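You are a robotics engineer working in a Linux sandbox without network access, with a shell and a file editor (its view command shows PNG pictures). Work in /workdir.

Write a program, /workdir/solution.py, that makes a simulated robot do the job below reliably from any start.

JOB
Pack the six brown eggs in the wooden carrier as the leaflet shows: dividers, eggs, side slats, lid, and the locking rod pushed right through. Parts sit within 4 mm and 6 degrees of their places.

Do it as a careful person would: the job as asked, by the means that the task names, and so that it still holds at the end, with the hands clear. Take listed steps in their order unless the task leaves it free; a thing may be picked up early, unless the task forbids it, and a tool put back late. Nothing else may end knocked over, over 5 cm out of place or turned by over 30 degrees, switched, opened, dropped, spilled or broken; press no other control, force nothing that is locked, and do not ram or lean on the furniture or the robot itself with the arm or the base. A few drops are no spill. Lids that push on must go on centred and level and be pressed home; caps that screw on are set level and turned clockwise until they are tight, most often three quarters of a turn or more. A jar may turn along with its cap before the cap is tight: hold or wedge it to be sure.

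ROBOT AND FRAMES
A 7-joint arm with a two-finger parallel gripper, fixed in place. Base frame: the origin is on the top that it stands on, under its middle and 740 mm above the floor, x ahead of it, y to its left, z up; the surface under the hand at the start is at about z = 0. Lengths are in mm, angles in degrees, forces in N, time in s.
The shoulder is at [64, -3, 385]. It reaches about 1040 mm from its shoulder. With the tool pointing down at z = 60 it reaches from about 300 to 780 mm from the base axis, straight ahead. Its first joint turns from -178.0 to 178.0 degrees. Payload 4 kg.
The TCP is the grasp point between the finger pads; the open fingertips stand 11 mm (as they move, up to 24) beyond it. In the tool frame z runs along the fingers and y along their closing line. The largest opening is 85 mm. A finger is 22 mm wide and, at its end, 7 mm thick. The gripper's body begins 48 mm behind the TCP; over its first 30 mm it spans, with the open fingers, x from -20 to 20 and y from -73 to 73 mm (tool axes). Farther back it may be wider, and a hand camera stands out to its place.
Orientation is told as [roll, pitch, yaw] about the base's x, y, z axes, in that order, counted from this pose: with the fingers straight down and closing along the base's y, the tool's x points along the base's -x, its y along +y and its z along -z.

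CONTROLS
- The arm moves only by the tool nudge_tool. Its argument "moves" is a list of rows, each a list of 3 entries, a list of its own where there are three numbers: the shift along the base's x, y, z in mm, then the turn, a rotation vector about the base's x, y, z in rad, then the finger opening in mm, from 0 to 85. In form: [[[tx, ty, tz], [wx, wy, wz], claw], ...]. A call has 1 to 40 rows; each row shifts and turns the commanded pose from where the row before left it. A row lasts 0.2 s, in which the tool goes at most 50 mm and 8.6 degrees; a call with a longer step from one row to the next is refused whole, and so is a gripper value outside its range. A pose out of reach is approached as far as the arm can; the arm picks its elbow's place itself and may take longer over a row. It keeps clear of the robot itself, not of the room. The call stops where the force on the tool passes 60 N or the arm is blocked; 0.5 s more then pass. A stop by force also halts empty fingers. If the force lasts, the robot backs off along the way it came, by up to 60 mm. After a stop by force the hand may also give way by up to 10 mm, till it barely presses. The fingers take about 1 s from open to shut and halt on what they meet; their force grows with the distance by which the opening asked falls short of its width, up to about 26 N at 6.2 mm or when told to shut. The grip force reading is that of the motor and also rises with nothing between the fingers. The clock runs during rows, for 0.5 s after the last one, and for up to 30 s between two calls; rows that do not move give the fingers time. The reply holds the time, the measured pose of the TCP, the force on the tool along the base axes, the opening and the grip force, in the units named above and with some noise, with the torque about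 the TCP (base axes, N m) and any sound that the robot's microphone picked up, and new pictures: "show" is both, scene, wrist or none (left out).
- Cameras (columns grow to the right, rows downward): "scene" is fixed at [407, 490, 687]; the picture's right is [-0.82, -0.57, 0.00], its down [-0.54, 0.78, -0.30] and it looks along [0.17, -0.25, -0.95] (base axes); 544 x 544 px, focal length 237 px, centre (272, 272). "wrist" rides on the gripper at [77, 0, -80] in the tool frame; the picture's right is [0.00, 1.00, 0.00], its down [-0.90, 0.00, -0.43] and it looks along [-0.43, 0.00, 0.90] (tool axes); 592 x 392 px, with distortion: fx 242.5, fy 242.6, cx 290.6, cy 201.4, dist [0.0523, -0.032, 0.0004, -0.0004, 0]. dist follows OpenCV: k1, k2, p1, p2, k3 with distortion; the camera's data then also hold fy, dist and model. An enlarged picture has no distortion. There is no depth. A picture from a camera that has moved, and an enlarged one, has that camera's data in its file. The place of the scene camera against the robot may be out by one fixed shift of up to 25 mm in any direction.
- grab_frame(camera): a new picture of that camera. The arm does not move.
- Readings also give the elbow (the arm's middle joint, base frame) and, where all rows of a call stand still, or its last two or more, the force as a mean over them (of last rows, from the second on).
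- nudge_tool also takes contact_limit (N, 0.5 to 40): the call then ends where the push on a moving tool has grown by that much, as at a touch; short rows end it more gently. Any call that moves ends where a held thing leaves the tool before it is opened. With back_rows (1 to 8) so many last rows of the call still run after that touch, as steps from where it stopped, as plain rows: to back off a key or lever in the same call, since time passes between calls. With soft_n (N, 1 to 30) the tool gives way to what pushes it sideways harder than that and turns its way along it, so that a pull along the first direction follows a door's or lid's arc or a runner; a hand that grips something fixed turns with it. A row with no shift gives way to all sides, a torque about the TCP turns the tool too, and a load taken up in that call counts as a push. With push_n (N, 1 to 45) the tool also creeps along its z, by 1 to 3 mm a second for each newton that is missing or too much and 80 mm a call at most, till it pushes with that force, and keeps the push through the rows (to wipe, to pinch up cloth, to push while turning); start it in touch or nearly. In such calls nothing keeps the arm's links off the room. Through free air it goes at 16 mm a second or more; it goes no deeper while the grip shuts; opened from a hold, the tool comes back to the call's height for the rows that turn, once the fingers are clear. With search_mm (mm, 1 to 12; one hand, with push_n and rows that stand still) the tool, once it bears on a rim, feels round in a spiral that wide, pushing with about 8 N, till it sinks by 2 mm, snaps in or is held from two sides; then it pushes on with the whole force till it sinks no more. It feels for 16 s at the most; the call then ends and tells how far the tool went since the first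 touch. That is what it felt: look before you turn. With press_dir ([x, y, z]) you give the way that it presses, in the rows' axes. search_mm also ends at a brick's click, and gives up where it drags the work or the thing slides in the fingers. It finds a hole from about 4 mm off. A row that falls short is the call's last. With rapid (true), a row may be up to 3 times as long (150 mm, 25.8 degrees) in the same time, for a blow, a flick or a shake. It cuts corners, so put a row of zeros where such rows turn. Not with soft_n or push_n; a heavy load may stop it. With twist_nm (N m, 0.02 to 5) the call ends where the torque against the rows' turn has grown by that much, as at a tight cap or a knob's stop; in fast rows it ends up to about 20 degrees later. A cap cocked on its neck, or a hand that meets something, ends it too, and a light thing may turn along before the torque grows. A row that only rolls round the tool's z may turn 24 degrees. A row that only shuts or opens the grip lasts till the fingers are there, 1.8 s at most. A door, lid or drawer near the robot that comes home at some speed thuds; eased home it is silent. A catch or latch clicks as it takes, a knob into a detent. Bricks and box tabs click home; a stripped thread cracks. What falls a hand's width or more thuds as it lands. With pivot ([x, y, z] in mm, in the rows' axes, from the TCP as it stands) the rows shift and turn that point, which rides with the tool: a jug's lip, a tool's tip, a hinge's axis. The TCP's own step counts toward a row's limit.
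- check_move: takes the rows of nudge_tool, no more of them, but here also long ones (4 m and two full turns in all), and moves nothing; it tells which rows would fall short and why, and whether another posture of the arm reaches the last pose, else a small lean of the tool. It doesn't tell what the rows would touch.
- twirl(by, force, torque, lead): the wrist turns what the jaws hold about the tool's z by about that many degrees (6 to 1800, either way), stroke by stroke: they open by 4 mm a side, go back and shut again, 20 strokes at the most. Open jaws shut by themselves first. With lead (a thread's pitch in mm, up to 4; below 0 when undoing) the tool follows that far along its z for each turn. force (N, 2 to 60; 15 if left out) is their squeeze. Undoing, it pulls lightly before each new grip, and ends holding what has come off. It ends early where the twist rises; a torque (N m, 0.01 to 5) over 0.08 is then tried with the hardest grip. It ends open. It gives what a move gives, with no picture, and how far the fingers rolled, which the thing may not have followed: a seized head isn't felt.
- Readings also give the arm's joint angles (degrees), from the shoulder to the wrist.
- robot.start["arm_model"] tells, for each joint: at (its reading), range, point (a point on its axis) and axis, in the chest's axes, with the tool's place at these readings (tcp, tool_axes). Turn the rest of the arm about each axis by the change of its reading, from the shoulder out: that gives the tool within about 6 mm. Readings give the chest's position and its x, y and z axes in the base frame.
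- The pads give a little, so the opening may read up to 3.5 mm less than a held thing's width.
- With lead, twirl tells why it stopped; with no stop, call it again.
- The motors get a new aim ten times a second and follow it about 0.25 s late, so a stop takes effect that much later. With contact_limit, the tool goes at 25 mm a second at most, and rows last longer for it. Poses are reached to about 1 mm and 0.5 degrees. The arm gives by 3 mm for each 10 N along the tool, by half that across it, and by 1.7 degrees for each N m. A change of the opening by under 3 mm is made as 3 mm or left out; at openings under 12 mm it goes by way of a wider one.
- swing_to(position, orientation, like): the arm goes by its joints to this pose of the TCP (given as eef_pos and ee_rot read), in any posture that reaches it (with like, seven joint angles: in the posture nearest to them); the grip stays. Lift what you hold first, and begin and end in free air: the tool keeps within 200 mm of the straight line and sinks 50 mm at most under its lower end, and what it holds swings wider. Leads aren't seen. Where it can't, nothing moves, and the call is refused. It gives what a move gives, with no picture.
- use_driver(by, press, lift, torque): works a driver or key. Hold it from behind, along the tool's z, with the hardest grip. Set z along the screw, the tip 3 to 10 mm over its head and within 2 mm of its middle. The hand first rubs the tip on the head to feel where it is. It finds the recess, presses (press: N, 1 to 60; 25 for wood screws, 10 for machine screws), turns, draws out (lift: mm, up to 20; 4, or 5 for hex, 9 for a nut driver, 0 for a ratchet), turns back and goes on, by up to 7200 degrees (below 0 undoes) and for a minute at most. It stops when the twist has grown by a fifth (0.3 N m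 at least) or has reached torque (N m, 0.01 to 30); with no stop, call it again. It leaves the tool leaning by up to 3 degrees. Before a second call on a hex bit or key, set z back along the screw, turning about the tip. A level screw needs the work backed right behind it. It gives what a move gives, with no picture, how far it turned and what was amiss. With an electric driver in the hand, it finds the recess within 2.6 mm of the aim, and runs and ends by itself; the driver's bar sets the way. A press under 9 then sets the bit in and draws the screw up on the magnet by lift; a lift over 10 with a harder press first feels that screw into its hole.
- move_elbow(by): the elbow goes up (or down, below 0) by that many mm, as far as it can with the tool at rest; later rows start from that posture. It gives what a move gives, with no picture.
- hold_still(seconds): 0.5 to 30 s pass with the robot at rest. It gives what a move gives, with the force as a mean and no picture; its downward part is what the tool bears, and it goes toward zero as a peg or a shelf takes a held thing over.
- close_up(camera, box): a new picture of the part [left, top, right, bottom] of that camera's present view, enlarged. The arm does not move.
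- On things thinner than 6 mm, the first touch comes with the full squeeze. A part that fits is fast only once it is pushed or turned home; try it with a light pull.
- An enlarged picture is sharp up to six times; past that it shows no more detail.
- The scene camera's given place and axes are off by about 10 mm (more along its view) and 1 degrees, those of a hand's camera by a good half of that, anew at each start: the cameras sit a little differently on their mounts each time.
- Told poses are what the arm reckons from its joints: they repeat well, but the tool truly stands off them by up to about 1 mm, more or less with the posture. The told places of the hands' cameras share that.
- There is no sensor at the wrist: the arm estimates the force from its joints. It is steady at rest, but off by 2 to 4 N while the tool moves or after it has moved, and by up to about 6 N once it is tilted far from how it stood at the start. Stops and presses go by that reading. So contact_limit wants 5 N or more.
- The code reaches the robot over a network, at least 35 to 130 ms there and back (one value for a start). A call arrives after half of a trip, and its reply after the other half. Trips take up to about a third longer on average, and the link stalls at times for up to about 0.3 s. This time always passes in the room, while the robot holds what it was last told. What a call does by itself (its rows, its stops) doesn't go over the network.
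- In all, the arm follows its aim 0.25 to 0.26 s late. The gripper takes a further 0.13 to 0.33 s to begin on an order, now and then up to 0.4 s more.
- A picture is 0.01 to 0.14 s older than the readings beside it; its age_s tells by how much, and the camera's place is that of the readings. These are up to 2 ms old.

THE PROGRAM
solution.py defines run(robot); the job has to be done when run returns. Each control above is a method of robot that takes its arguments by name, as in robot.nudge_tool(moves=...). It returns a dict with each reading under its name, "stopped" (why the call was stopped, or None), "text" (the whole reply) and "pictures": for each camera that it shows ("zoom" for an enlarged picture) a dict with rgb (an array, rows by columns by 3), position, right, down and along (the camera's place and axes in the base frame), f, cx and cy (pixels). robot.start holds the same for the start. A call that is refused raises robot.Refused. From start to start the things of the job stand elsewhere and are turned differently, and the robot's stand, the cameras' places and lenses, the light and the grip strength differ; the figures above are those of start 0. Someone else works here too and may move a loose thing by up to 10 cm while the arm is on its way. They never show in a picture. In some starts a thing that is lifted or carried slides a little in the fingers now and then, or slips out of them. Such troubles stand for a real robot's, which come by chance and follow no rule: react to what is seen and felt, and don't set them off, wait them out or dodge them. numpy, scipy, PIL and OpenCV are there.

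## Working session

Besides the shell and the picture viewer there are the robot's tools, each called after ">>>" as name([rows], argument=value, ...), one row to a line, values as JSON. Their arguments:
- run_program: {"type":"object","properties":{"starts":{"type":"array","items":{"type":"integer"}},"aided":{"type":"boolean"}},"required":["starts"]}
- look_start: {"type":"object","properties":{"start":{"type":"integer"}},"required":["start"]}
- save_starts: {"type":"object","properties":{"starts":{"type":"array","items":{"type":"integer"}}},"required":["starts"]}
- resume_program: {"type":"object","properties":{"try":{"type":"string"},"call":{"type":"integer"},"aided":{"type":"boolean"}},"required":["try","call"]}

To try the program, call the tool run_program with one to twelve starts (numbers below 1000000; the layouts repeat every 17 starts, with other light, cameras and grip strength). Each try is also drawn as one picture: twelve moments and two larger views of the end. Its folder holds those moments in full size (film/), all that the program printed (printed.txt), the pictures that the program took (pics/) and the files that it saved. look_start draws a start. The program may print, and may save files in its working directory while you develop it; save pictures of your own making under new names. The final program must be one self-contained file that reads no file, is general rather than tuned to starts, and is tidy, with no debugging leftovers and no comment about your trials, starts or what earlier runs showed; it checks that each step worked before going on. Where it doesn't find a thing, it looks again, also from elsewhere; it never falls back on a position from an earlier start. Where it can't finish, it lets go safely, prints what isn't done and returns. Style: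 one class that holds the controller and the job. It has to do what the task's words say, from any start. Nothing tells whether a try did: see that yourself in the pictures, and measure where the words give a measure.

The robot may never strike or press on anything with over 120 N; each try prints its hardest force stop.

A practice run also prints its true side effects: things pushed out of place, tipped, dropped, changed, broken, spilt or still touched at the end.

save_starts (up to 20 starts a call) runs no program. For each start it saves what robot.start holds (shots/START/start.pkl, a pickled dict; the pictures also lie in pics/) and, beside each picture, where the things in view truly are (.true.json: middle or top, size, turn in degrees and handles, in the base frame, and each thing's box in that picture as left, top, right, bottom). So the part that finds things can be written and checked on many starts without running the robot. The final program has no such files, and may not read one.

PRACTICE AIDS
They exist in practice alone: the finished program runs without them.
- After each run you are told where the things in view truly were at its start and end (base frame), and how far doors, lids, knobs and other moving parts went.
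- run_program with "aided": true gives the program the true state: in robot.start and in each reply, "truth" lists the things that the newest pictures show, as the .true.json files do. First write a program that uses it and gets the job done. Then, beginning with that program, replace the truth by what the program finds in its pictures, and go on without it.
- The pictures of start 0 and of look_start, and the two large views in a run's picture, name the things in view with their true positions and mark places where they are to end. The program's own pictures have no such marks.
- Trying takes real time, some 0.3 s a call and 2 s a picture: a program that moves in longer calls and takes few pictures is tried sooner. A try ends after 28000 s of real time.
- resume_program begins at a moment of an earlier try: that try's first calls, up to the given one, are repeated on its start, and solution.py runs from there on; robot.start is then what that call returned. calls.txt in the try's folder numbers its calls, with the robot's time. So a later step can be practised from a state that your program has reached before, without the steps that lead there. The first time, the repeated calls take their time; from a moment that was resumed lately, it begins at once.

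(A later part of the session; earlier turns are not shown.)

```bash
cd /workdir && cat src/5_job.py
```

```text
    # ---------------------------------------------------------------- handling

    def refine(self, thing, shots, spread=(4, 4, 0.5, 0.1, 0.1, 2), span=6.0, least=0.45):
        """Fits a thing to the pictures and keeps the result if enough of its edges were found."""
        pose, support = self.fit(thing, shots, spread, span)
        if support >= least:
            thing.pose = pose
        return support >= least

    def set_carrier(self, pose):
        self.carrier.pose = pose
        for thing in self.things:
            if thing.seat is not None:
                thing.pose = pose @ thing.seat

    def see_carrier(self, shots, play=4):
        seen = self.refine(self.carrier, shots, (play, play, 0.3, 0.03, 0.03, play / 5), 1.5 * play)
        self.set_carrier(self.pose((*self.carrier.pose[:2, 3], 0), self.yaw_of(self.carrier.pose)))
        return seen

    def study_carrier(self):
        self.carrier = self.find("carrier")
        yaw = self.yaw_of(self.carrier.pose)
        sides = [(-45, 330, 5, 0), (-135, 260, -5, 0), (-90, 240, 15, 120), (-90, 240, 15, -120),
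                 (45, 260, 0, 0), (0, 200, 15, 0)]
        self.calibrate([self.look_at(self.carrier, yaw + turn, *view) for turn, *view in sides])
        self.travel(self.raised(self.command, 120))
        self.calibrate_scene()

    def scene_shot(self, thing):
        corners = self.corners_of(thing)
        return self.shoot(np.vstack([corners - 10, corners + 10]), "scene")

    def approach(self, part, grasp, opening, spread=(4, 4, 0.5, 0.1, 0.1, 2)):
        """Comes near a part in two stages, measuring it at each. grasp is the tool's pose in the part's frame."""
        self.claw = opening
        for above in (130, 50):
            tool = self.backed(part.pose @ grasp, 30)
            self.travel(self.overhead(tool, tool[2, 3] + above - 30), TRAVEL_Z if above > 100 else 0)
            if not self.refine(part, [self.shoot(self.corners_of(part))], spread, above / 16):
                raise RuntimeError(f"the {part.kind} is no longer where it was")

    def take(self, part, tool, thickness):
        """Comes down on a part from just above it and grips it."""
        self.settle(self.backed(tool, 22), [(0, 0, 42)], (1, 0.4, 1))
        if not self.move(self.backed(self.command, -22), 8, contact_limit=10):
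            raise RuntimeError(f"the fingers met something on their way to the {part.kind}")
        if part.kind == "egg":
            self.settle(tool, [(0, 0, 20)], (0.8, 0.3, 0.5))
        self.grip(max(0.0, thickness - 9))
        if not max(2.0, thickness - 4.5) < self.width < thickness + 3:
            raise RuntimeError(f"the fingers missed the {part.kind}")
        part.in_hand, part.origin, part.seat, self.held = self.inv(self.tool) @ part.pose, part.pose, None, part
        self.square_held()

    def square_held(self):
        """The pads centre what they hold, and lay its faces along their own."""
        part = self.held
        if part.kind != "egg":
            across = part.in_hand[:3, np.abs(part.in_hand[1, :3]).argmax()]
            part.in_hand = self.turned(part.in_hand, self.turn_between(across, (0, np.sign(across[1]), 0)), (0, 0, 15))
        part.in_hand[1, 3] -= self.apply(part.in_hand, self.shapes[part.kind].corners.mean(0))[1]

    def lift(self, by):
        if not self.move(self.raised(self.command, by), 8):
            raise RuntimeError(f"the {self.held.kind} did not come up ({self.stopped})")

    def let_go(self, opening):
        self.held.pose = self.tool @ self.held.in_hand
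        self.held = None
        self.grip(opening)
        self.move(self.backed(self.command, 40), 10)

    def farthest_shift(self, part, pose):
        corners = self.shapes[part.kind].corners
        return np.linalg.norm(self.apply(pose, corners) - self.apply(part.pose, corners), axis=1).max()

    def edge_on(self, tool):
        """Whether the scene camera lies in the plane of the finger pads, and so cannot see a plate slide."""
        ray = tool[:3, 3] - self.views["scene"]["position"]
        return self.held.kind in PLATES and abs(ray @ tool[:3, 1]) < 0.22 * np.linalg.norm(ray)

    def see_held(self, zoom):
        """Measures the carrier and the held part anew. Tells whether either has moved."""
        part = self.held
        self.square_held()
        shots = [self.shoot(self.apply(self.tool @ part.in_hand, zoom)), self.shoot(self.corners_of(self.carrier)),
                 self.scene_shot(part)]
        if not self.see_carrier(shots):
            self.find_carrier()
            return True
        before = part.pose
        if not self.edge_on(self.tool):
            across = np.abs(part.in_hand[1, :3]) > 0.7
            spread = (3, 1, 3, 8, 8, 0.01) if part.kind == "egg" else (*np.where(across, 0.3, 12), *np.where(across, 10, 0.05))
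            unmoved = self.fit(part, shots, (0.5, 0.5, 0.5, 0.2, 0.2, 0.2), 1.6)[1]
            pose, support = self.fit(part, shots, spread, 1.3 * max(spread[:3]))
            if max(support, unmoved) < 0.4:
                raise RuntimeError(f"the {part.kind} is not to be seen in the hand")
            if part.kind in ("egg", "rod") or self.farthest_shift(part, pose) > 2.5 and support > unmoved:
                part.pose = pose
        if part.kind in PLATES:
            self.refine(part, shots[:2], (4, 0.3, 0.05, 0.02, 0.02, 0.02), 5, 0.3)
        elif part.kind == "lid":
            self.refine(part, shots[:2], (1, 1, 0.5, 0.5, 0.5, 0.3), 3, 0.3)
        part.in_hand = self.inv(self.tool) @ part.pose
        return self.farthest_shift(part, before) > (5 if part.kind == "egg" else 2.5)

    def over(self, seat, by=0.0):
        """The tool pose that holds the part so far above a seat in the carrier."""
        return self.raised(self.carrier.pose @ seat @ self.inv(self.held.in_hand), by)

    def bring(self, seat, by, zoom):
        """Carries the held part to hover above its seat, until it is seen to lie still in the fingers."""
        for _ in range(6):
            if np.linalg.norm((self.over(seat, by) - self.tool)[:3, 3]) > 40 or self.edge_on(self.tool):
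                high = self.overhead(self.over(seat), TRAVEL_Z)
                turns = [self.turned(high, (0, 0, turn), high[:3, 3]) for turn in (0, 25, -25, 45, -45)]
                self.travel(next((tool for tool in turns if self.reachable(tool) and not self.edge_on(tool)), high))
                if self.see_held(zoom):
                    continue
                self.travel(high)
            seated = self.over(seat, 3)
            if not self.reachable(seated) or self.clearance(seated, self.width, self.held) < 0.5:
                raise RuntimeError(f"the {self.held.kind} lies too far askew in the fingers")
            self.travel(self.over(seat, by), 0, contact_limit=10)
            if not self.see_held(zoom):
                return
        raise RuntimeError(f"the {self.held.kind} keeps sliding in the fingers")

    def check_seated(self, part, seat, heading=None):
        """Looks at a part that has been let go, and records it as packed if it lies in its place."""
        heading = self.yaw_of(self.tool) if heading is None else heading
        shots = [self.look_at(self.carrier, heading, 250), self.scene_shot(self.carrier)]
        self.see_carrier(shots)
        part.pose = self.carrier.pose @ seat
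        seen = self.refine(part, shots, (3, 3, 3, 1, 1, 1), 4)
        self.report(part, seat)
        if not seen or self.farthest_shift(part, self.carrier.pose @ seat) > 4:
            raise RuntimeError(f"the {part.kind} is not in its place")
        part.seat = seat

    # ------------------------------------------------------------------ plates

    def plate_grasp(self, plate):
        """A grip on the plate's upper edge that the arm can reach. The plate's x comes to face the camera's side."""
        least_tilt, offset = PLATES[plate.kind]
        height = self.shapes[plate.kind].high[2]
        options = sorted((lean + turn / 20, turn, lean) for turn in (0, 180) for lean in range(0, 31, 3))
        for _, turn, lean in options:
            pose = plate.pose @ self.pose(yaw=turn)
            grasp = self.backed(self.hand((offset, 0, height - 17), 0, least_tilt + lean), self.tip_length(4))
            if all(map(self.reachable, (pose @ grasp, self.raised(pose @ grasp, 40)))):
                plate.pose = pose
                return grasp
        raise RuntimeError(f"the {plate.kind} is out of reach")

    def place_plate(self, plate, seat):
        half, _, height = self.shapes[plate.kind].high
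        grasp = self.plate_grasp(plate)
        self.approach(plate, grasp, 24)
        self.take(plate, plate.pose @ grasp, 4.5)
        self.lift(40)
        zoom = [(25, 0, height), (half + 8, 0, height), (half + 8, 0, -10)]
        mouth = (END_WALL_Z if plate.kind == "slat" else CELL_WALL_Z) - seat[2, 3]
        for attempt in range(4):
            self.bring(seat, mouth + 8, zoom)
            if plate.kind == "slat":
                entered = self.enter_slat(seat, 0.4 + 0.45 * attempt) and not self.see_held(zoom)
                bottom = self.over(seat, -1)
            else:
                self.settle(self.over(seat, mouth + 2), self.apply(plate.in_hand, [(-half, 0, 0), (half, 0, 0)]), (0.4, 0.3, 1))
                entered, bottom = True, self.raised(self.command, -mouth - 3.5)
            if entered:
                self.move(bottom, 3, contact_limit=10)
                if self.tool[2, 3] < self.over(seat, 5)[2, 3]:
                    self.let_go(14)
                    return self.check_seated(plate, seat)
            self.lift(max(0, self.over(seat, mouth + 18)[2, 3] - self.command[2, 3]))
        raise RuntimeError(f"the {plate.kind} does not go into its slots")

    def enter_slat(self, seat, sweep):
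        """Eases the slat's square ends into their grooves: first the end that the camera sees, then the other."""
        def entering(depth, along, across, turn):
            end = self.pose((90 + along, across, END_WALL_Z - CELL_WALL_Z - depth), turn, 2)
            return self.over(seat @ end @ self.pose((-90, 0, 0)))

        start = entering(-2, -1.5, 0, 0)
        self.settle(start, self.apply(self.held.in_hand, [(-90, 0, 0), (90, 0, 0)]), (0.6, 0.4, 1))
        way = [entering(k / 7 - 1, -1.5, sweep * np.sin(k * np.pi / 4), 0) for k in range(37)]
        way += [entering(4.5 + k / 8, 0.5 + 0.7 * sweep * np.sin(k * np.pi / 11), 0, 0.8 * sweep * np.sin(k * np.pi / 5))
                for k in range(51)]
        return self.send(way + self.line(way[-1], entering(13, 0, 0, 0), 1), contact_limit=14)

    # -------------------------------------------------------------------- eggs

    def egg_grasp(self, egg, heading, tilt, roll=0.0):
        """The tool pose for a grip above the egg's waist, so that the fingertips stay over the walls of its cell."""
        height = 7.6 + 7 * np.sin(np.radians(abs(tilt))) + 18 * np.sin(np.radians(abs(roll)))
        tool = self.hand(self.apply(egg.pose, (0, 0, height)), heading, tilt, roll)
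        return tool @ self.pose((tilt / 6, 0, -self.tip_length(41)))

    def upright_egg(self, egg, heading):
        """Sets the egg's x, which is free, to face that heading."""
        level = self.pose(egg.pose[:3, 3], heading)
        egg.pose = self.turned(level, self.turn_between((0, 0, 1), egg.pose[:3, 2]), level[:3, 3])

    def place_egg(self, egg, seat):
        bearing = np.degrees(np.arctan2(*(egg.pose[:3, 3] - self.shoulder)[1::-1]))
        self.upright_egg(egg, bearing)
        tilt = next(t for t in range(0, 45, 2) if self.reachable(self.raised(self.egg_grasp(egg, bearing, t), 30)))
        self.approach(egg, self.inv(egg.pose) @ self.egg_grasp(egg, bearing, tilt), 56, (4, 4, 0.3, 0.01, 0.01, 0.01))
        self.take(egg, self.egg_grasp(egg, bearing, tilt), 37.5)
        self.lift(30)
        self.bring(seat, 40, self.shapes["egg"].corners)
        for attempt in range(5):
            if attempt:
                self.regrip_egg(egg)
            self.seat_egg(seat)
            released = egg.pose
            self.refine(egg, [self.shoot(self.corners_of(egg)), self.scene_shot(egg)], (3, 3, 1, 12, 12, 0.01), 5)
            self.report(egg, seat)
            # An egg that is let go beside the middle of its cup rolls there: the next is aimed that way.
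            rolled = (egg.pose - released)[:3, 2] @ self.carrier.pose[:3, :2]
            self.egg_trim = np.clip(self.egg_trim + 6 * np.clip(rolled, -0.06, 0.06), -1, 1)
            if self.lean_of(egg.pose) < 2.2 + attempt / 3:
                break
        egg.seat = seat

    def regrip_egg(self, egg):
        """Takes a leaning egg up from its cup again, with the hand leaning half as far."""
        heading = self.yaw_of(self.carrier.pose)
        self.upright_egg(egg, heading)
        egg.pose[2, 3] = EGG_SEAT_Z
        roll, pitch, _ = np.clip(self.turn_of(self.pose(yaw=-heading) @ egg.pose) / 2, -7, 7)
        grasps = [self.egg_grasp(egg, heading, -pitch * share, roll * share) for share in (1, 0.5, 0)]
        self.claw = 49
        self.take(egg, next((tool for tool in grasps if self.clearance(tool, 49, egg) > 0.5), grasps[-1]), 37.5)
        self.lift(8)

    def seat_egg(self, seat):
        """Sets the held egg down in its cup, as upright as the room for the hand allows."""
        egg = self.held
        for by in (8, 2.5):
            upright = self.over(self.pose((*self.egg_trim, -0.5)) @ seat)
            centre = self.apply(upright, egg.in_hand[:3, 3])
            back = self.turn_of(self.hand((0, 0, 0), self.yaw_of(self.carrier.pose)) @ self.inv(upright))
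            axes = self.carrier.pose[:3, :3]
            shares = sorted(((a, b) for a in np.arange(0, 1.1, 0.2) for b in np.arange(0, 1.1, 0.2)),
                            key=lambda share: np.linalg.norm(back @ axes[:, :2] * share))
            options = (self.turned(upright, axes @ (back @ axes * (*share, 1)), centre) for share in shares)
            tool = next((each for each in options if self.clearance(each, 45, egg) > -0.3), None)
            if tool is None:
                raise RuntimeError("the egg lies too deep in the fingers")
            if not self.move(self.raised(tool, by), 5, contact_limit=9):
                raise RuntimeError("the egg met something on its way into the cell")
            if by > 5:
                self.see_held(self.shapes["egg"].corners)
        self.settle(self.raised(tool, 2.5), [egg.in_hand[:3, 3]], (0.3, 0.3, 0.5))
        self.move(self.raised(self.command, -2.5))
        print("drop", self.difference(self.carrier.pose @ seat, self.tool @ egg.in_hand), self.arm_coordinates(self.tool)[4:], self.width, self.egg_trim)
        self.shoot(self.corners_of(self.carrier))
        self.let_go(45)

    # ------------------------------------------------------------- lid and rod

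    def place_lid(self, lid, seat):
        grips = [(-90, 0, 16)] + [(0, tilt, 69.4) for tilt in range(0, 31, 5)]
        for (heading, tilt, thickness), turn in ((grip, turn) for grip in grips for turn in (0, 180)):
            grasp = self.backed(self.hand((0, 0, 10 + tilt / 5), heading, tilt), self.tip_length(thickness))
            if self.reachable(self.raised(lid.pose @ self.pose(yaw=turn) @ grasp, 30)):
                lid.pose = lid.pose @ self.pose(yaw=turn)
                break
        else:
            raise RuntimeError("the lid is out of reach")
        opening = min(OPEN, thickness + 20)
        self.approach(lid, grasp, opening)
        self.take(lid, lid.pose @ grasp, thickness)
        self.lift(30)
        mouth = POST_Z - END_WALL_Z
        for attempt in range(4):
            self.bring(seat, mouth + 8, self.shapes["lid"].corners)
            self.settle(self.over(seat, mouth + 2), self.apply(lid.in_hand, [(-85, 0, 0), (85, 0, 0)]), (0.4, 0.4, 1))
            way = [self.pose(self.carrier.pose[:3, :3] @ (0.6 * attempt * np.sin(k * np.pi / 4), 0, -k / 4)) @ self.command for k in range(25)]
            self.send(way + self.line(way[-1], self.raised(way[0], -mouth - 3), 4), contact_limit=9)
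            if self.tool[2, 3] < self.over(seat, 4)[2, 3]:
                self.let_go(opening)
                return self.check_seated(lid, seat)
            self.lift(self.over(seat, mouth + 12)[2, 3] - self.command[2, 3])
        raise RuntimeError("the lid does not go down over the posts")

    def rod_seat(self, tip, pitch=0.0, yaw=0.0):
        """The rod's pose in the carrier with its tip at that x, slanted about the first bore."""
        return self.pose((-90, 0, BORE_Z), yaw, pitch) @ self.pose((tip - 25, 0, 0))

    def unrolled(self, pose):
        return self.pose(pose[:3, 3], self.yaw_of(pose), -np.degrees(np.arcsin(pose[2, 0])))

    def rolled(self, pose, grasp, opening, rod, room):
        """The rod's pose, rolled no farther than it takes for the hand to have reach and room; else None."""
        level = self.unrolled(pose)
        for roll in sorted(range(-40, 41, 4), key=lambda angle: abs(angle - 1) * (1 + (angle < 0))):
            tool = level @ self.pose(roll=roll) @ grasp
            if all(self.reachable(each) and self.clearance(each, opening, rod) > room for each in (tool, self.backed(tool, 35))):
                return level @ self.pose(roll=roll)
        return None

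    def rod_grasp(self, rod, grips, thickness):
        """The first of these grips (place along the rod, tilt) for which there is reach and room."""
        for along, tilt in grips:
            grasp = self.backed(self.hand((along, 0, 0), 0, tilt), self.tip_length(thickness) - 10)
            pose = self.rolled(rod.pose, grasp, thickness + 16, rod, 8)
            if pose is not None:
                rod.pose = pose
                return grasp
        raise RuntimeError("the rod is out of reach")

    def place_rod(self, rod, seat):
        if rod.pose[2, 3] < BORE_Z - 15:
            self.start_rod(rod)
        for _ in range(5):
            tip = self.see_rod(rod)
            if tip > 109.3:
                rod.seat = seat
                return
            self.advance_rod(rod, tip)
        raise RuntimeError("the rod does not go right through")

    def start_rod(self, rod):
        """Takes the rod by its middle, slides it into the first post and leaves it hanging there."""
        grasp = self.rod_grasp(rod, [(along, tilt) for tilt in (0, -10) for along in (-10, 5, 20, 35)], 12)
        self.approach(rod, grasp, 28, (4, 3, 3, 0.01, 1, 1))
        self.take(rod, rod.pose @ grasp, 12)
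        self.lift(28)
        self.move(self.pose((45, 0, 0)) @ self.command, 10, contact_limit=10)
        before = self.rolled(self.carrier.pose @ self.rod_seat(-105), grasp, 28, rod, 3)
        if before is None:
            raise RuntimeError("there is no room for the rod before the carrier")
        roll = self.inv(self.carrier.pose @ self.rod_seat(-105)) @ before
        zoom = [(20, 0, 0), (140, 0, 20), (140, 0, -20)]
        self.bring(self.rod_seat(-105) @ roll, 0, zoom)
        self.settle(self.over(self.rod_seat(-99) @ roll), self.apply(rod.in_hand, [(115, 0, 0), (0, 0, 0)]), (2, 0.5, 0.5))
        tip = 4 + rod.in_hand[0, 3]
        if not self.move(self.over(self.rod_seat(-83) @ roll), 2, contact_limit=9) or self.see_held(zoom):
            raise RuntimeError("the rod does not go into the first post")
        if not self.move(self.over(self.rod_seat(tip) @ roll), 5, contact_limit=10):
            raise RuntimeError("the rod sticks in the first post")
        self.move(self.over(self.rod_seat(tip, -7) @ roll))
        self.let_go(28)

    def see_rod(self, rod):
        """Measures the rod in the carrier from the side. Gives the x of its tip."""
        shots = [self.look_at(rod, self.yaw_of(self.carrier.pose) - 90, 230, 20),
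                 self.shoot(self.corners_of(self.carrier)), self.scene_shot(rod)]
        if not self.see_carrier(shots, 10):
            raise RuntimeError("the carrier is no longer where it was")
        tip = self.apply(self.inv(self.carrier.pose) @ rod.pose, (115, 0, 0))[0]
        fits = []
        for pitch in (-8, 0):
            rod.pose = self.carrier.pose @ self.rod_seat(tip, pitch)
            fits.append(self.fit(rod, shots, (15, 4, 3, 0.01, 3, 4), 16))
        rod.pose, support = max(fits, key=lambda each: each[1])
        if support < 0.45:
            raise RuntimeError("the rod is not to be seen in the carrier")
        rod.pose = self.unrolled(rod.pose)
        self.report(rod, self.rod_seat(111))
        return self.apply(self.inv(self.carrier.pose) @ rod.pose, (115, 0, 0))[0]

    def advance_rod(self, rod, tip):
        """Takes the rod between the posts, where the camera sees its tip, and feeds it through the second post."""
        for along in (37, 45, 53, 62, 72, 82, 92, 20):
            tool = self.backed(rod.pose @ self.hand((along, 0, 0), 0), self.tip_length(12) - 7)
            if tip - 115 + along > -68 and self.clearance(tool, 26, rod) > 0.3:
                break
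        else:
            raise RuntimeError("there is no room to take the rod between the posts")
        self.claw = 26
        self.travel(self.backed(tool, 40))
        self.take(rod, tool, 12)
        if tip < 79:
            self.move(self.over(self.rod_seat(tip)), 2, contact_limit=12)
        for _ in range(3 if tip < 88 else 0):
            if not self.move(self.over(self.rod_seat(79)), 4, contact_limit=10):
                raise RuntimeError(f"the rod did not slide on ({self.stopped})")
            self.see_held([(along + 20, 0, 0), (135, 0, 20), (135, 0, -20)])
            if np.linalg.norm(self.apply(self.inv(self.carrier.pose) @ rod.pose, (115, 0, 0))[1:] - (0, BORE_Z)) < 1.2:
                break
        self.move(self.over(self.rod_seat(min(110.8, 185 - along))), 2, contact_limit=9)
        self.let_go(26)

    # ----------------------------------------------------------------- the job

    def run(self):
        self.move(self.overhead(self.command, SWING_Z))
        self.swing(self.hand((480, 50, 380), 0, 15))
        self.collect()
        self.study_carrier()
        steps = [("long", self.place_plate, self.pose((0, 0, FLOOR_Z)))]
        steps += [("short", self.place_plate, self.pose((x, 0, FLOOR_Z), -90)) for x in (-NOTCH_X, NOTCH_X)]
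        steps += [("egg", self.place_egg, self.pose((*cell, EGG_SEAT_Z))) for cell in CELLS]
        steps += [("slat", self.place_plate, self.pose((0, y, CELL_WALL_Z))) for y in (GROOVE_Y, -GROOVE_Y)]
        steps += [("lid", self.place_lid, self.pose((0, 0, END_WALL_Z))), ("rod", self.place_rod, self.rod_seat(111))]
        for kind, place, seat in steps:
            if kind in KINDS:
                self.attempt(kind, place, seat)

    def attempt(self, kind, place, seat):
        for _ in range(2):
            part = self.find(kind)
            try:
                return place(part, seat)
            except RuntimeError as trouble:
                print("RETRY", trouble)
                self.shoot(None, "scene")
                if "not in its place" in str(trouble):
                    return
                if self.held and self.width > self.claw + 1.5:
                    if kind == "rod":
                        return
                    self.travel(self.raised(part.origin @ self.inv(part.in_hand), 30))
                    self.move(part.origin @ self.inv(part.in_hand), 5, contact_limit=10)
                self.held, self.things = None, [thing for thing in self.things if thing is not part]
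                self.grip(min(OPEN, self.width + 12))
                self.move(self.raised(self.command, 50))


def run(robot):
    EggPacker(robot).run()
```

```bash
cd /workdir && cat tail.py off.py ed.py show.py lg.sh ev.py
```

```text
import pickle as _pk, traceback as _tb
np.set_printoptions(suppress=True, precision=2, linewidth=200)
_N = {"carrier": "egg carrier", "long": "long divider", "short": "short divider", "slat": "side slat", "egg": "brown egg", "lid": "carrier lid", "rod": "locking rod"}
def _six(T): return np.array([*T[:3, 3], *Rotation.from_matrix(T[:3, :3]).as_euler("ZYX", degrees=True)])
class _Spy:
    def __init__(s, robot):
        s.r = robot; s.start = robot.start; s.Refused = robot.Refused; s.n = 0; s.truth = robot.start.get("truth") or []; s.seen = set(); s.note(s.truth, False)
    def note(s, truth, show=True):
        for t in truth or []:
            key = (t["name"], *t["centre"], t["tilt"])
            if not any(o[0] == key[0] and np.abs(np.subtract(o[1:], key[1:])).max() < 2 for o in s.seen):
                s.seen.add(key)
                if show: print("   TRUTH", t["name"], [int(c) for c in t["centre"]], t["yaw"], t["tilt"])
    def __getattr__(s, name):
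        def call(**k):
            r = getattr(s.r, name)(**k); s.n += 1
            if "eef_pos" in r:
                extra = {a: b for a, b in r.items() if a not in ("stopped", "text", "time_s", "eef_pos", "ee_rot", "ft_force", "torque", "width", "grasp_force", "joint angles", "elbow", "chest position", "chest axes", "pictures", "truth", "mean force") and "joints allow" not in a}
                print(f" #{s.n} {name[:5]} t{r['time_s']} p{r['eef_pos']} r{r['ee_rot']} F{r['ft_force']} M{r['torque']} w{r['width']} g{r['grasp_force']} q{[int(a) for a in r['joint angles']]}", r["stopped"] or "", extra or "")
            if r.get("truth") and r.get("pictures"): s.truth = r["truth"]; s.note(s.truth)
            return r
        return call
class Dev(EggPacker):
    shots = []
    def shoot(s, *a, **k):
        sh = super().shoot(*a, **k); sh.id = len(s.shots)
        s.shots.append(dict(vars(sh), smooth={}, rgb=None, fits=[], call=s.robot.n, truth=s.robot.truth, held=s.held and (s.held.kind, s.held.in_hand), fix=dict(s.camera_fix), things=[(t.kind, t.pose.copy()) for t in s.things])); return sh
    def fit(s, thing, shots, spread, span):
        T, sup = super().fit(thing, shots, spread, span)
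        if not getattr(s, "quiet", False):
            print(f"  fit {thing.kind} {[h.id for h in shots]} sup {sup:.2f} d{_six(s.inv(thing.pose) @ T)} -> {_six(T)}", ("hand " + str(_six(np.diag([1, -1, -1, 1]) @ s.inv(s.tool) @ T))) if thing is s.held else "")
            for h in shots: s.shots[h.id]["fix"] = dict(s.camera_fix); s.shots[h.id]["fits"].append((thing.kind, T, s.visible_edges(thing, T, h)))
        return T, sup
    def settle(s, *a, **k):
        n = s.robot.n; e = super().settle(*a, **k); print("  settle", s.robot.n - n, e.round(2).tolist()); return e
    def calibrate(s, shots):
        s.quiet = True; super().calibrate(shots); s.quiet = False; print("CAL", _six(s.camera_fix["wrist"]), _six(s.carrier.pose))
    def report(s, thing, seat): print("RESULT", thing.kind, _six(s.inv(s.carrier.pose @ seat) @ thing.pose))
    if not hasattr(EggPacker, "find"):
        def collect(s):
            for b, r in ((15, 460), (-20, 460), (-55, 440), (-50, 230), (5, 240), (32, 660), (8, 690), (-16, 680)):
                p = s.apply(s.pose((60, 0, 20), b), (r, 0, 0)); s.travel(s.viewpoint(p, b, 470, 10), 310)
                s.shoot(s.apply(s.pose(p, b), [(170, 0, 0), (-170, 0, 0)]))
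        def find_carrier(s):
            print("REFIND carrier"); s.robot.grab_frame(camera="scene")
            t = next(t for t in s.robot.truth if t["name"] == "egg carrier"); s.set_carrier(s.pose((*t["centre"][:2], 0), t["yaw"]))
            s.see_carrier([s.look_at(s.carrier, t["yaw"], 330)])
        def find(s, kind):
            print("FIND", kind)
            s.robot.grab_frame(camera="scene")
            for src in (s.robot.truth, s.robot.start["truth"]):
                for t in sorted(src, key=lambda t: np.hypot(t["centre"][0] - 60, t["centre"][1])):
                    if t["name"] != _N[kind]: continue
                    c = np.array(t["centre"])
                    if s.carrier and np.hypot(*(c[:2] - s.carrier.pose[:2, 3])) < 85: continue
                    if any(o.kind == kind and np.hypot(*(o.first - c)[:2]) < 15 for o in s.things): continue
                    z = c[2] if kind in ("egg", "rod") else t["foot_top_z"][0]
                    th = SimpleNamespace(kind=kind, seat=None, first=c, pose=s.pose((c[0], c[1], z), t["yaw"] + 90 * (kind == "rod"))); s.things.append(th); return th
def run(robot):
    d = Dev(_Spy(robot))
    try: d.run()
    except Exception:
        print("ERROR", _tb.format_exc().replace("\n", " | ")[-330:]); d.robot.grab_frame(camera="scene"); d.shoot()
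    _pk.dump(robot.start, open("start.pkl", "wb")); _pk.dump(d.shots, open("shots.pkl", "wb")); print(" \n" * 1500)
import pickle,time,numpy as np,glob,sys
from types import SimpleNamespace as NS
exec(''.join(open(f).read() for f in sorted(glob.glob('src/[0-9]*.py'))))
np.set_printoptions(suppress=True,precision=2,linewidth=200)
six=lambda T:np.array([*T[:3,3],*Rotation.from_matrix(T[:3,:3]).as_euler('ZYX',degrees=True)])
def load(run):
    d=sorted(glob.glob(f'runs/{run}*'))[0];S=pickle.load(open(d+'/shots.pkl','rb'));F=sorted(glob.glob(d+'/pics/*_zoom.png'),key=lambda f:int(f.split('/')[-1].split('_')[0]))[-len(S):]
    S=[NS(**s) for s in S]
    for s,f in zip(S,F): s.rgb=cv2.imread(f)[:,:,::-1].copy();s.smooth={}
    e=EggPacker(NS(start=pickle.load(open((glob.glob(d+'/start.pkl')+['shots/'+d.split('start')[1]+'/start.pkl'])[0],'rb'))));e.camera_fix=dict(S[-1].fix)
    return e,S
def setup(e,s):
    e.things=[NS(kind=k,pose=p) for k,p in s.things];e.carrier=next((t for t in e.things if t.kind=='carrier'),None)
def sub(f,*pairs):
    s=open(f).read()
    for a,b in zip(pairs[::2],pairs[1::2]):
        assert s.count(a)==1,(s.count(a),a)
        s=s.replace(a,b)
    open(f,'w').write(s)

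import re
def method(f,name,new):
    s=open(f).read();m=re.search(r'    def '+name+r'\(.*?(?=\n    def |\n    @static|\n    # ---|\n\ndef |\Z)',s,re.S)
    open(f,'w').write(s[:m.start()]+(new.strip('\n')+'\n'+s[m.end():] if new else s[m.end()+1:]))
import sys,glob,pickle,cv2,numpy as np
# usage: show.py runprefix cols scale ids...   (id with trailing n = no overlay)
d=sorted(glob.glob(f'runs/{sys.argv[1]}*'))[0];S=pickle.load(open(d+'/shots.pkl','rb'));F=sorted(glob.glob(d+'/pics/*_zoom.png'),key=lambda f:int(f.split('/')[-1].split('_')[0]))[-len(S):]
cols=int(sys.argv[2]);sc=float(sys.argv[3]);ims=[]
for a in sys.argv[4:]:
    i=int(a.rstrip('n'));s=S[i];im=cv2.resize(cv2.imread(F[i]),None,fx=sc,fy=sc,interpolation=cv2.INTER_CUBIC if sc>1 else cv2.INTER_AREA)
    for k,T,E in ([] if a.endswith('n') else s['fits']):
        M=np.linalg.inv(s['told']@s['fix'][s['camera']])@T;v=E[:,:3]@M[:3,:3].T+M[:3,3]
        for u in (s['f']*v[:,:2]/v[:,2:]+s['centre']+.5)*sc-.5: cv2.circle(im,tuple((u*16).astype(int)),12,(255,80,0) if k=='carrier' else (255,0,255),-1,cv2.LINE_AA,4)
    cv2.putText(im,a,(4,16),0,.5,(255,255,0),1);ims.append(im)
h=max(i.shape[0] for i in ims);w=max(i.shape[1] for i in ims)
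M=np.zeros(((len(ims)+cols-1)//cols*h,cols*w,3),np.uint8)
for k,i in enumerate(ims): M[k//cols*h:k//cols*h+i.shape[0],k%cols*w:k%cols*w+i.shape[1]]=i
cv2.imwrite('tmp/m.jpg',M,[cv2.IMWRITE_JPEG_QUALITY,92])
#!/bin/bash
grep -v '^ *$' runs/$1/printed.txt | sed -E 's/ q\[[^]]*\]//; s/ M\[[^]]*\]//; s/ t[0-9.]+ / /; s/\{.*joints allow.*//; s/([0-9]\.[0-9])[0-9]+/\1/g; s/  */ /g; s/, /,/g; s/nudge //; s/\[ /[/g; s/-0\.0? /0 /g; s/ 0\.0? / 0 /g; s/the force on the tool changed.*/force/' | cut -c1-170
# compact event view: held-part truth vs estimate, stops, results
import sys,glob,re,pickle,numpy as np
N={"carrier": "egg carrier", "long": "long divider", "short": "short divider", "slat": "side slat", "egg": "brown egg", "lid": "carrier lid", "rod": "locking rod"}
for d in sorted(glob.glob(f'runs/{sys.argv[1]}*')):
    print('==',d)
    for l in open(d+'/printed.txt'):
        l=re.sub(r'\s+',' ',l).strip()
        if l.startswith('#') and 'stopped' in l: print(' ',l.split()[0],re.search(r' p\[.*?\]',l)[0],re.search(r' w\S+',l)[0],l[l.index('stopped')+8:][:60])
        elif l.startswith('ERROR'): print(l[:5],l[-110:])
        elif l and not re.match(r'#|fit|TRUTH|settle|FIND|CAL',l): print(' ',re.sub(r'(\.\d)\d+',r'\1',l)[:150])
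```

>>> run_program(starts=[0,9,10,11,12,14], aided=true)

```text
start 0: the program ran to its end; ended at 1120 s after 898 calls; force stops 0; side effects: carrier rod is still touched; picture: runs/012_start0/film.png
truly, at the start (base frame, mm): egg carrier middle [544.0, 83.0, 64.0], turned 24.0 degrees; long divider middle [366.0, -116.0, 24.0], turned 66.0 degrees; short divider middle [439.0, -148.0, 24.0], turned 66.0 degrees; side slat middle [329.0, -99.0, 26.0], turned 66.0 degrees; short divider middle [403.0, -132.0, 24.0], turned 66.0 degrees; side slat middle [293.0, -83.0, 26.0], turned 66.0 degrees; brown egg middle [672.0, 210.0, 37.0], turned 47.0 degrees; brown egg middle [723.0, 265.0, 37.0], turned 47.0 degrees; brown egg middle [774.0, 320.0, 37.0], turned 47.0 degrees; brown egg middle [726.0, 159.0, 37.0], turned 47.0 degrees; brown egg middle [778.0, 214.0, 37.0], turned 47.0 degrees; brown egg middle [829.0, 269.0, 37.0], turned 47.0 degrees; carrier lid middle [623.0, 415.0, 15.0], turned 21.0 degrees; locking rod middle [292.0, 64.0, 28.0], turned -44.0 degrees; carrier leaflet middle [278.0, 243.0, 133.0], turned 45.0 degrees
truly, at the end (base frame, mm): egg carrier middle [546.0, 86.0, 64.0], turned 23.0 degrees; side slat middle [523.0, 141.0, 56.0], turned 23.0 degrees; carrier lid middle [546.0, 86.0, 87.0], turned 23.0 degrees; locking rod middle [356.0, 2.0, 110.0], turned 113.0 degrees; rod rest middle [291.0, 64.0, 15.0], turned 46.0 degrees; slotted board middle [366.0, -116.0, 9.0], turned 66.0 degrees; carrier leaflet middle [278.0, 243.0, 133.0], turned 45.0 degrees

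start 9: the program ran to its end; ended at 828 s after 546 calls; force stops 0; side effects: none; picture: runs/012_start9/film.png
truly, at the start (base frame, mm): egg carrier middle [450.0, 64.0, 64.0], turned 34.0 degrees; long divider middle [363.0, -175.0, 24.0], turned 48.0 degrees; short divider middle [423.0, -228.0, 24.0], turned 48.0 degrees; side slat middle [334.0, -148.0, 26.0], turned 48.0 degrees; short divider middle [393.0, -201.0, 24.0], turned 48.0 degrees; side slat middle [304.0, -121.0, 26.0], turned 48.0 degrees; brown egg middle [658.0, 158.0, 37.0], turned 51.0 degrees; brown egg middle [705.0, 217.0, 37.0], turned 51.0 degrees; brown egg middle [752.0, 275.0, 37.0], turned 51.0 degrees; brown egg middle [716.0, 111.0, 37.0], turned 51.0 degrees; brown egg middle [763.0, 170.0, 37.0], turned 51.0 degrees; brown egg middle [810.0, 228.0, 37.0], turned 51.0 degrees; carrier lid middle [655.0, 364.0, 15.0], turned 39.0 degrees; locking rod middle [226.0, -110.0, 28.0], turned -41.0 degrees; carrier leaflet middle [338.0, 353.0, 133.0], turned 38.0 degrees
truly, at the end (base frame, mm): egg carrier middle [449.0, 65.0, 64.0], turned 33.0 degrees; side slat middle [482.0, 15.0, 56.0], turned 33.0 degrees; carrier lid middle [449.0, 65.0, 87.0], turned 33.0 degrees; locking rod middle [445.0, 63.0, 109.0], turned -57.0 degrees; carrier leaflet middle [338.0, 353.0, 133.0], turned 38.0 degrees; slotted board middle [363.0, -175.0, 9.0], turned 48.0 degrees; rod rest middle [225.0, -111.0, 15.0], turned 48.0 degrees; egg board middle [734.0, 193.0, 7.0], turned 51.0 degrees

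start 10: the program ran to its end; ended at 1022 s after 746 calls; force stops 0; side effects: none; picture: runs/012_start10/film.png
truly, at the start (base frame, mm): egg carrier middle [488.0, 32.0, 64.0], turned 47.0 degrees; long divider middle [332.0, -226.0, 24.0], turned 44.0 degrees; short divider middle [388.0, -283.0, 24.0], turned 44.0 degrees; side slat middle [304.0, -197.0, 26.0], turned 44.0 degrees; short divider middle [360.0, -254.0, 24.0], turned 44.0 degrees; side slat middle [276.0, -169.0, 26.0], turned 44.0 degrees; brown egg middle [692.0, 107.0, 37.0], turned 45.0 degrees; brown egg middle [745.0, 160.0, 37.0], turned 45.0 degrees; brown egg middle [798.0, 212.0, 37.0], turned 45.0 degrees; brown egg middle [745.0, 53.0, 37.0], turned 45.0 degrees; brown egg middle [798.0, 106.0, 37.0], turned 45.0 degrees; brown egg middle [851.0, 159.0, 37.0], turned 45.0 degrees; carrier lid middle [685.0, 340.0, 15.0], turned 53.0 degrees; locking rod middle [227.0, -60.0, 28.0], turned -21.0 degrees; carrier leaflet middle [386.0, 352.0, 133.0], turned 50.0 degrees; egg board middle [771.0, 133.0, 7.0], turned 45.0 degrees
truly, at the end (base frame, mm): egg carrier middle [491.0, 31.0, 64.0], turned 47.0 degrees; long divider middle [339.0, -233.0, 20.0], turned 41.0 degrees; short divider middle [390.0, -286.0, 24.0], turned 44.0 degrees; side slat middle [535.0, -9.0, 56.0], turned 47.0 degrees; short divider middle [508.0, 50.0, 26.0], turned -41.0 degrees; side slat middle [447.0, 72.0, 56.0], turned 47.0 degrees; brown egg middle [473.0, -31.0, 35.0], turned 84.0 degrees; brown egg middle [512.0, 11.0, 35.0], turned 80.0 degrees; brown egg middle [551.0, 54.0, 35.0], turned 70.0 degrees; brown egg middle [431.0, 8.0, 35.0], turned 94.0 degrees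; brown egg middle [471.0, 51.0, 35.0], turned 95.0 degrees; brown egg middle [510.0, 97.0, 29.0], turned -171.0 degrees; carrier lid middle [685.0, 340.0, 15.0], turned 53.0 degrees; locking rod middle [489.0, 28.0, 109.0], turned 137.0 degrees; carrier leaflet middle [386.0, 352.0, 133.0], turned 50.0 degrees; rod rest middle [226.0, -61.0, 15.0], turned 69.0 degrees

start 11: the program ran to its end; ended at 911 s after 627 calls; force stops 0; side effects: none; picture: runs/012_start11/film.png
truly, at the start (base frame, mm): egg carrier middle [495.0, 8.0, 64.0], turned 24.0 degrees; long divider middle [337.0, -190.0, 24.0], turned 56.0 degrees; short divider middle [403.0, -235.0, 24.0], turned 56.0 degrees; side slat middle [304.0, -168.0, 26.0], turned 56.0 degrees; short divider middle [370.0, -213.0, 24.0], turned 56.0 degrees; side slat middle [271.0, -145.0, 26.0], turned 56.0 degrees; brown egg middle [690.0, 117.0, 37.0], turned 57.0 degrees; brown egg middle [730.0, 180.0, 37.0], turned 57.0 degrees; brown egg middle [771.0, 243.0, 37.0], turned 57.0 degrees; brown egg middle [753.0, 76.0, 37.0], turned 57.0 degrees; brown egg middle [793.0, 139.0, 37.0], turned 57.0 degrees; brown egg middle [834.0, 202.0, 37.0], turned 57.0 degrees; carrier lid middle [621.0, 311.0, 15.0], turned 46.0 degrees; locking rod middle [186.0, -72.0, 28.0], turned -52.0 degrees; slotted board middle [337.0, -190.0, 9.0], turned 56.0 degrees
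truly, at the end (base frame, mm): egg carrier middle [494.0, 8.0, 64.0], turned 24.0 degrees; side slat middle [470.0, 63.0, 56.0], turned 24.0 degrees; carrier lid middle [494.0, 8.0, 87.0], turned 24.0 degrees; locking rod middle [490.0, 6.0, 109.0], turned 114.0 degrees; carrier leaflet middle [276.0, 265.0, 133.0], turned 43.0 degrees; slotted board middle [337.0, -190.0, 9.0], turned 56.0 degrees; egg board middle [762.0, 159.0, 7.0], turned 57.0 degrees; rod rest middle [185.0, -72.0, 15.0], turned 38.0 degrees

start 12: the program ran to its end; ended at 387 s after 255 calls; force stops 0; side effects: carrier cross1 is still touched; picture: runs/012_start12/film.png
truly, at the start (base frame, mm): egg carrier middle [468.0, 121.0, 64.0], turned 47.0 degrees; long divider middle [340.0, -176.0, 24.0], turned 59.0 degrees; short divider middle [409.0, -217.0, 24.0], turned 59.0 degrees; side slat middle [305.0, -156.0, 26.0], turned 59.0 degrees; short divider middle [374.0, -196.0, 24.0], turned 59.0 degrees; side slat middle [271.0, -135.0, 26.0], turned 59.0 degrees; brown egg middle [636.0, 167.0, 37.0], turned 45.0 degrees; brown egg middle [689.0, 220.0, 37.0], turned 45.0 degrees; brown egg middle [743.0, 273.0, 37.0], turned 45.0 degrees; brown egg middle [689.0, 114.0, 37.0], turned 45.0 degrees; brown egg middle [742.0, 167.0, 37.0], turned 45.0 degrees; brown egg middle [796.0, 219.0, 37.0], turned 45.0 degrees; carrier lid middle [633.0, 361.0, 15.0], turned 38.0 degrees; locking rod middle [257.0, -40.0, 28.0], turned -45.0 degrees; carrier leaflet middle [268.0, 300.0, 133.0], turned 41.0 degrees
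truly, at the end (base frame, mm): egg carrier middle [466.0, 123.0, 64.0], turned 47.0 degrees; long divider middle [466.0, 124.0, 26.0], turned 47.0 degrees; short divider middle [517.0, 127.0, 349.0], turned -37.0 degrees; side slat middle [305.0, -155.0, 26.0], turned 60.0 degrees; short divider middle [445.0, 103.0, 26.0], turned -43.0 degrees; side slat middle [271.0, -135.0, 26.0], turned 60.0 degrees; brown egg middle [636.0, 167.0, 37.0], turned 45.0 degrees; brown egg middle [689.0, 220.0, 37.0], turned 45.0 degrees; brown egg middle [743.0, 273.0, 37.0], turned 45.0 degrees; brown egg middle [689.0, 114.0, 37.0], turned 45.0 degrees; brown egg middle [742.0, 167.0, 37.0], turned 45.0 degrees; brown egg middle [796.0, 219.0, 37.0], turned 45.0 degrees; carrier lid middle [633.0, 361.0, 15.0], turned 38.0 degrees; locking rod middle [257.0, -40.0, 28.0], turned -45.0 degrees; carrier leaflet middle [271.0, 298.0, 133.0], turned 41.0 degrees; egg board middle [715.0, 193.0, 7.0], turned 45.0 degrees

start 14: the program ran to its end; ended at 899 s after 671 calls; force stops 0; side effects: carrier rod is still touched; picture: runs/012_start14/film.png
truly, at the start (base frame, mm): egg carrier middle [480.0, 89.0, 64.0], turned 71.0 degrees; long divider middle [300.0, -210.0, 24.0], turned 55.0 degrees; short divider middle [366.0, -256.0, 24.0], turned 55.0 degrees; side slat middle [267.0, -188.0, 26.0], turned 55.0 degrees; short divider middle [333.0, -233.0, 24.0], turned 55.0 degrees; side slat middle [234.0, -165.0, 26.0], turned 55.0 degrees; brown egg middle [666.0, 166.0, 37.0], turned 55.0 degrees; brown egg middle [709.0, 227.0, 37.0], turned 55.0 degrees; brown egg middle [753.0, 288.0, 37.0], turned 55.0 degrees; brown egg middle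 [727.0, 122.0, 37.0], turned 55.0 degrees; brown egg middle [771.0, 184.0, 37.0], turned 55.0 degrees; brown egg middle [814.0, 245.0, 37.0], turned 55.0 degrees; carrier lid middle [587.0, 320.0, 15.0], turned 47.0 degrees; locking rod middle [198.0, -43.0, 28.0], turned -56.0 degrees; egg board middle [740.0, 205.0, 7.0], turned 55.0 degrees; slotted board middle [300.0, -210.0, 9.0], turned 55.0 degrees
truly, at the end (base frame, mm): egg carrier middle [474.0, 94.0, 64.0], turned 72.0 degrees; side slat middle [268.0, -185.0, 26.0], turned 56.0 degrees; side slat middle [418.0, 113.0, 56.0], turned 72.0 degrees; carrier lid middle [475.0, 94.0, 87.0], turned 72.0 degrees; locking rod middle [459.0, 50.0, 279.0], turned -144.0 degrees; carrier leaflet middle [258.0, 281.0, 133.0], turned 50.0 degrees; rod rest middle [197.0, -43.0, 15.0], turned 35.0 degrees; slotted board middle [299.0, -210.0, 9.0], turned 56.0 degrees; egg board middle [740.0, 205.0, 7.0], turned 55.0 degrees
```

```bash
cd /workdir && python3 ev.py 012 | grep -v '^  drop' | grep -v 'RESULT egg' | cut -c1-140
```

```text
== runs/012_start0
  RESULT long [ 0.0 -0.1 -0.0 -0.0 0.0 0.1]
  RESULT short [ 1.9 -0.2 -1.1 0.0 -0.4 -0.6]
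  RESULT short [ 2.3 0.7 -1.2 -0.1 -0.5 -0.0]
  RESULT slat [ 0.3 0.0 0.0 -0.0 0.1 -0.2]
  RESULT slat [ 0.0 0.7 0.0 -0.0 -0.2 -0.0]
  RESULT lid [ 0.4 -0.2 0.6 0.0 0.0 0.1]
  REFIND carrier
  REFIND carrier
  RETRY the rod keeps sliding in the fingers
== runs/012_start10
  #49  p[331.4, -226.8, 195.8]  w0.0 in row 7: the held thing left the tool; the commanded pose i
  RETRY the arm did not get to [487. 31. 195.] (stopped in row 7: the held thing left the tool; the commanded pose is now the measured one)
  RETRY the long is no longer where it was
  #65  p[341.9, -272.7, 48.2]  w24.1 in row 4: the force on the tool changed by as much as was as
  RETRY the fingers met something on their way to the short
  #78  p[343.3, -270.8, 164.6]  w0.0 in row 5: the held thing left the tool; the commanded pose i
  RETRY the arm did not get to [452. 27. 195.] (stopped in row 5: the held thing left the tool; the commanded pose is now the measured one)
  RETRY the short lies too far askew in the fingers
  #126  p[344.0, -275.4, 47.6]  w4.0 in row 6: the force on the tool changed by as much as was as
  RESULT short [ 0.1 0.2 -2.0 0.4 -0.4 0.0]
  #553  p[506.4, 91.8, 195.0]  w27.6 in row 15: the held thing left the tool; the commanded pose 
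  RETRY the arm did not get to [506. 91. 195.] (stopped in row 15: the held thing left the tool; the commanded pose is now the measured one)
  RETRY the egg is no longer where it was
  RESULT slat [-0.1 0.2 0.2 -0.2 -0.1 0.2]
  RESULT slat [-0.5 0.3 1.3 0.0 -0.3 0.1]
  RETRY the arm did not get to [685. 340. 164.] (None)
  RETRY the arm did not get to [685. 340. 164.] (None)
  RESULT rod [-105.8 -0.3 -1.1 0.0 -9.7 -0. ]
  RESULT rod [ 0.1 -0.6 -1.3 -0.0 0.0 0. ]
== runs/012_start11
  RESULT long [-0.0 0.2 0.6 0.0 -0.0 0.0]
  RESULT short [-0.6 0.6 0.9 0.2 -0.3 0.3]
  RESULT short [-0.3 0.4 1.0 -0.0 -0.4 -0.0]
  RESULT slat [-0.0 0.1 -0.0 0.1 -0.0 0.6]
  RESULT slat [ 0.1 -1.3 -0.7 -0. 0.0 0.0]
  RESULT lid [-0.1 0.2 0.5 0.0 -0.0 0.0]
  RESULT rod [-96.9 0.4 -2.3 0.0 -9.6 0. ]
  RESULT rod [-0.2 0.0 -1.4 0.1 0.1 0. ]
== runs/012_start12
  RETRY the long is not to be seen in the hand
  #94  p[466.5, 119.1, 46.7]  w3.8 in row 12: the force on the tool changed by as much as was a
  RESULT long [ 0. -0. 0. -0. 0. 0.]
  RETRY the long is not in its place
  RESULT short [ 1.5 0.1 -0.2 0. 0.5 0.0]
  #199  p[466.4, 163.3, 63.3]  w3.8 in row 10: the force on the tool changed by as much as was a
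  #224  p[458.0, 171.9, 59.1]  w3.8 in row 9: the force on the tool changed by as much as was as
  RETRY the short lies too far askew in the fingers
ERROR ink.py", line 54, in _answer | raise Refused(got["refused"]) | Refused: it found no way there; nothing moved |
== runs/012_start14
  RESULT long [ 0.3 -0.8 1.4 0.1 -1.0 -0.8]
  RESULT short [ 1.5 -0.1 -1.2 0.5 -0.2 0.2]
  #134  p[461.0, 125.8, 53.8]  w3.9 in row 9: the force on the tool changed by as much as was as
  #143  p[460.3, 126.7, 53.7]  w3.9 in row 10: the force on the tool changed by as much as was a
  #151  p[458.6, 128.2, 57.8]  w3.9 in row 9: the force on the tool changed by as much as was as
  #160  p[457.2, 127.2, 46.5]  w3.9 in row 11: the force on the tool changed by as much as was a
  RESULT short [ 0.2 -1.1 -0.8 -0.2 -0.4 -0.2]
  #477  p[418.9, 117.3, 78.1]  w4.7 in row 9: the force on the tool changed by as much as was as
  RESULT slat [-0. -0.5 1.2 -0.1 -0.8 -0.5]
  REFIND carrier
  REFIND carrier
  RETRY the slat keeps sliding in the fingers
  #534  p[272.3, -179.6, 48.4]  w4.7 in row 6: the force on the tool changed by as much as was as
  REFIND carrier
  REFIND carrier
  RETRY the slat keeps sliding in the fingers
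  #588  p[272.8, -177.8, 47.6]  w4.7 in row 7: the force on the tool changed by as much as was as
  RESULT lid [-0.2 -0.2 0.2 0.0 -0.2 -0.2]
  REFIND carrier
  REFIND carrier
  RETRY the rod keeps sliding in the fingers
== runs/012_start9
  RESULT long [-0.0 0.1 0.4 0.0 -0.0 0. ]
  RESULT short [ 0.9 0.7 -0.1 0.1 0.1 -0.0]
  RESULT short [-0.4 0.4 -0.0 0.0 0.2 -0.2]
  RESULT slat [ 0.3 0.5 -0.3 -0.1 -0.0 -0.6]
  RESULT slat [-0.1 -0.6 0.0 -0.0 0.0 -0.2]
  RESULT lid [ 0.5 0.2 0.9 -0.0 0.0 0.3 ]
  RESULT rod [-96.9 0.2 -2.2 0.0 -8.7 -0. ]
  RESULT rod [-0.1 0.3 -1.6 -0.1 -0.0 0. ]
```

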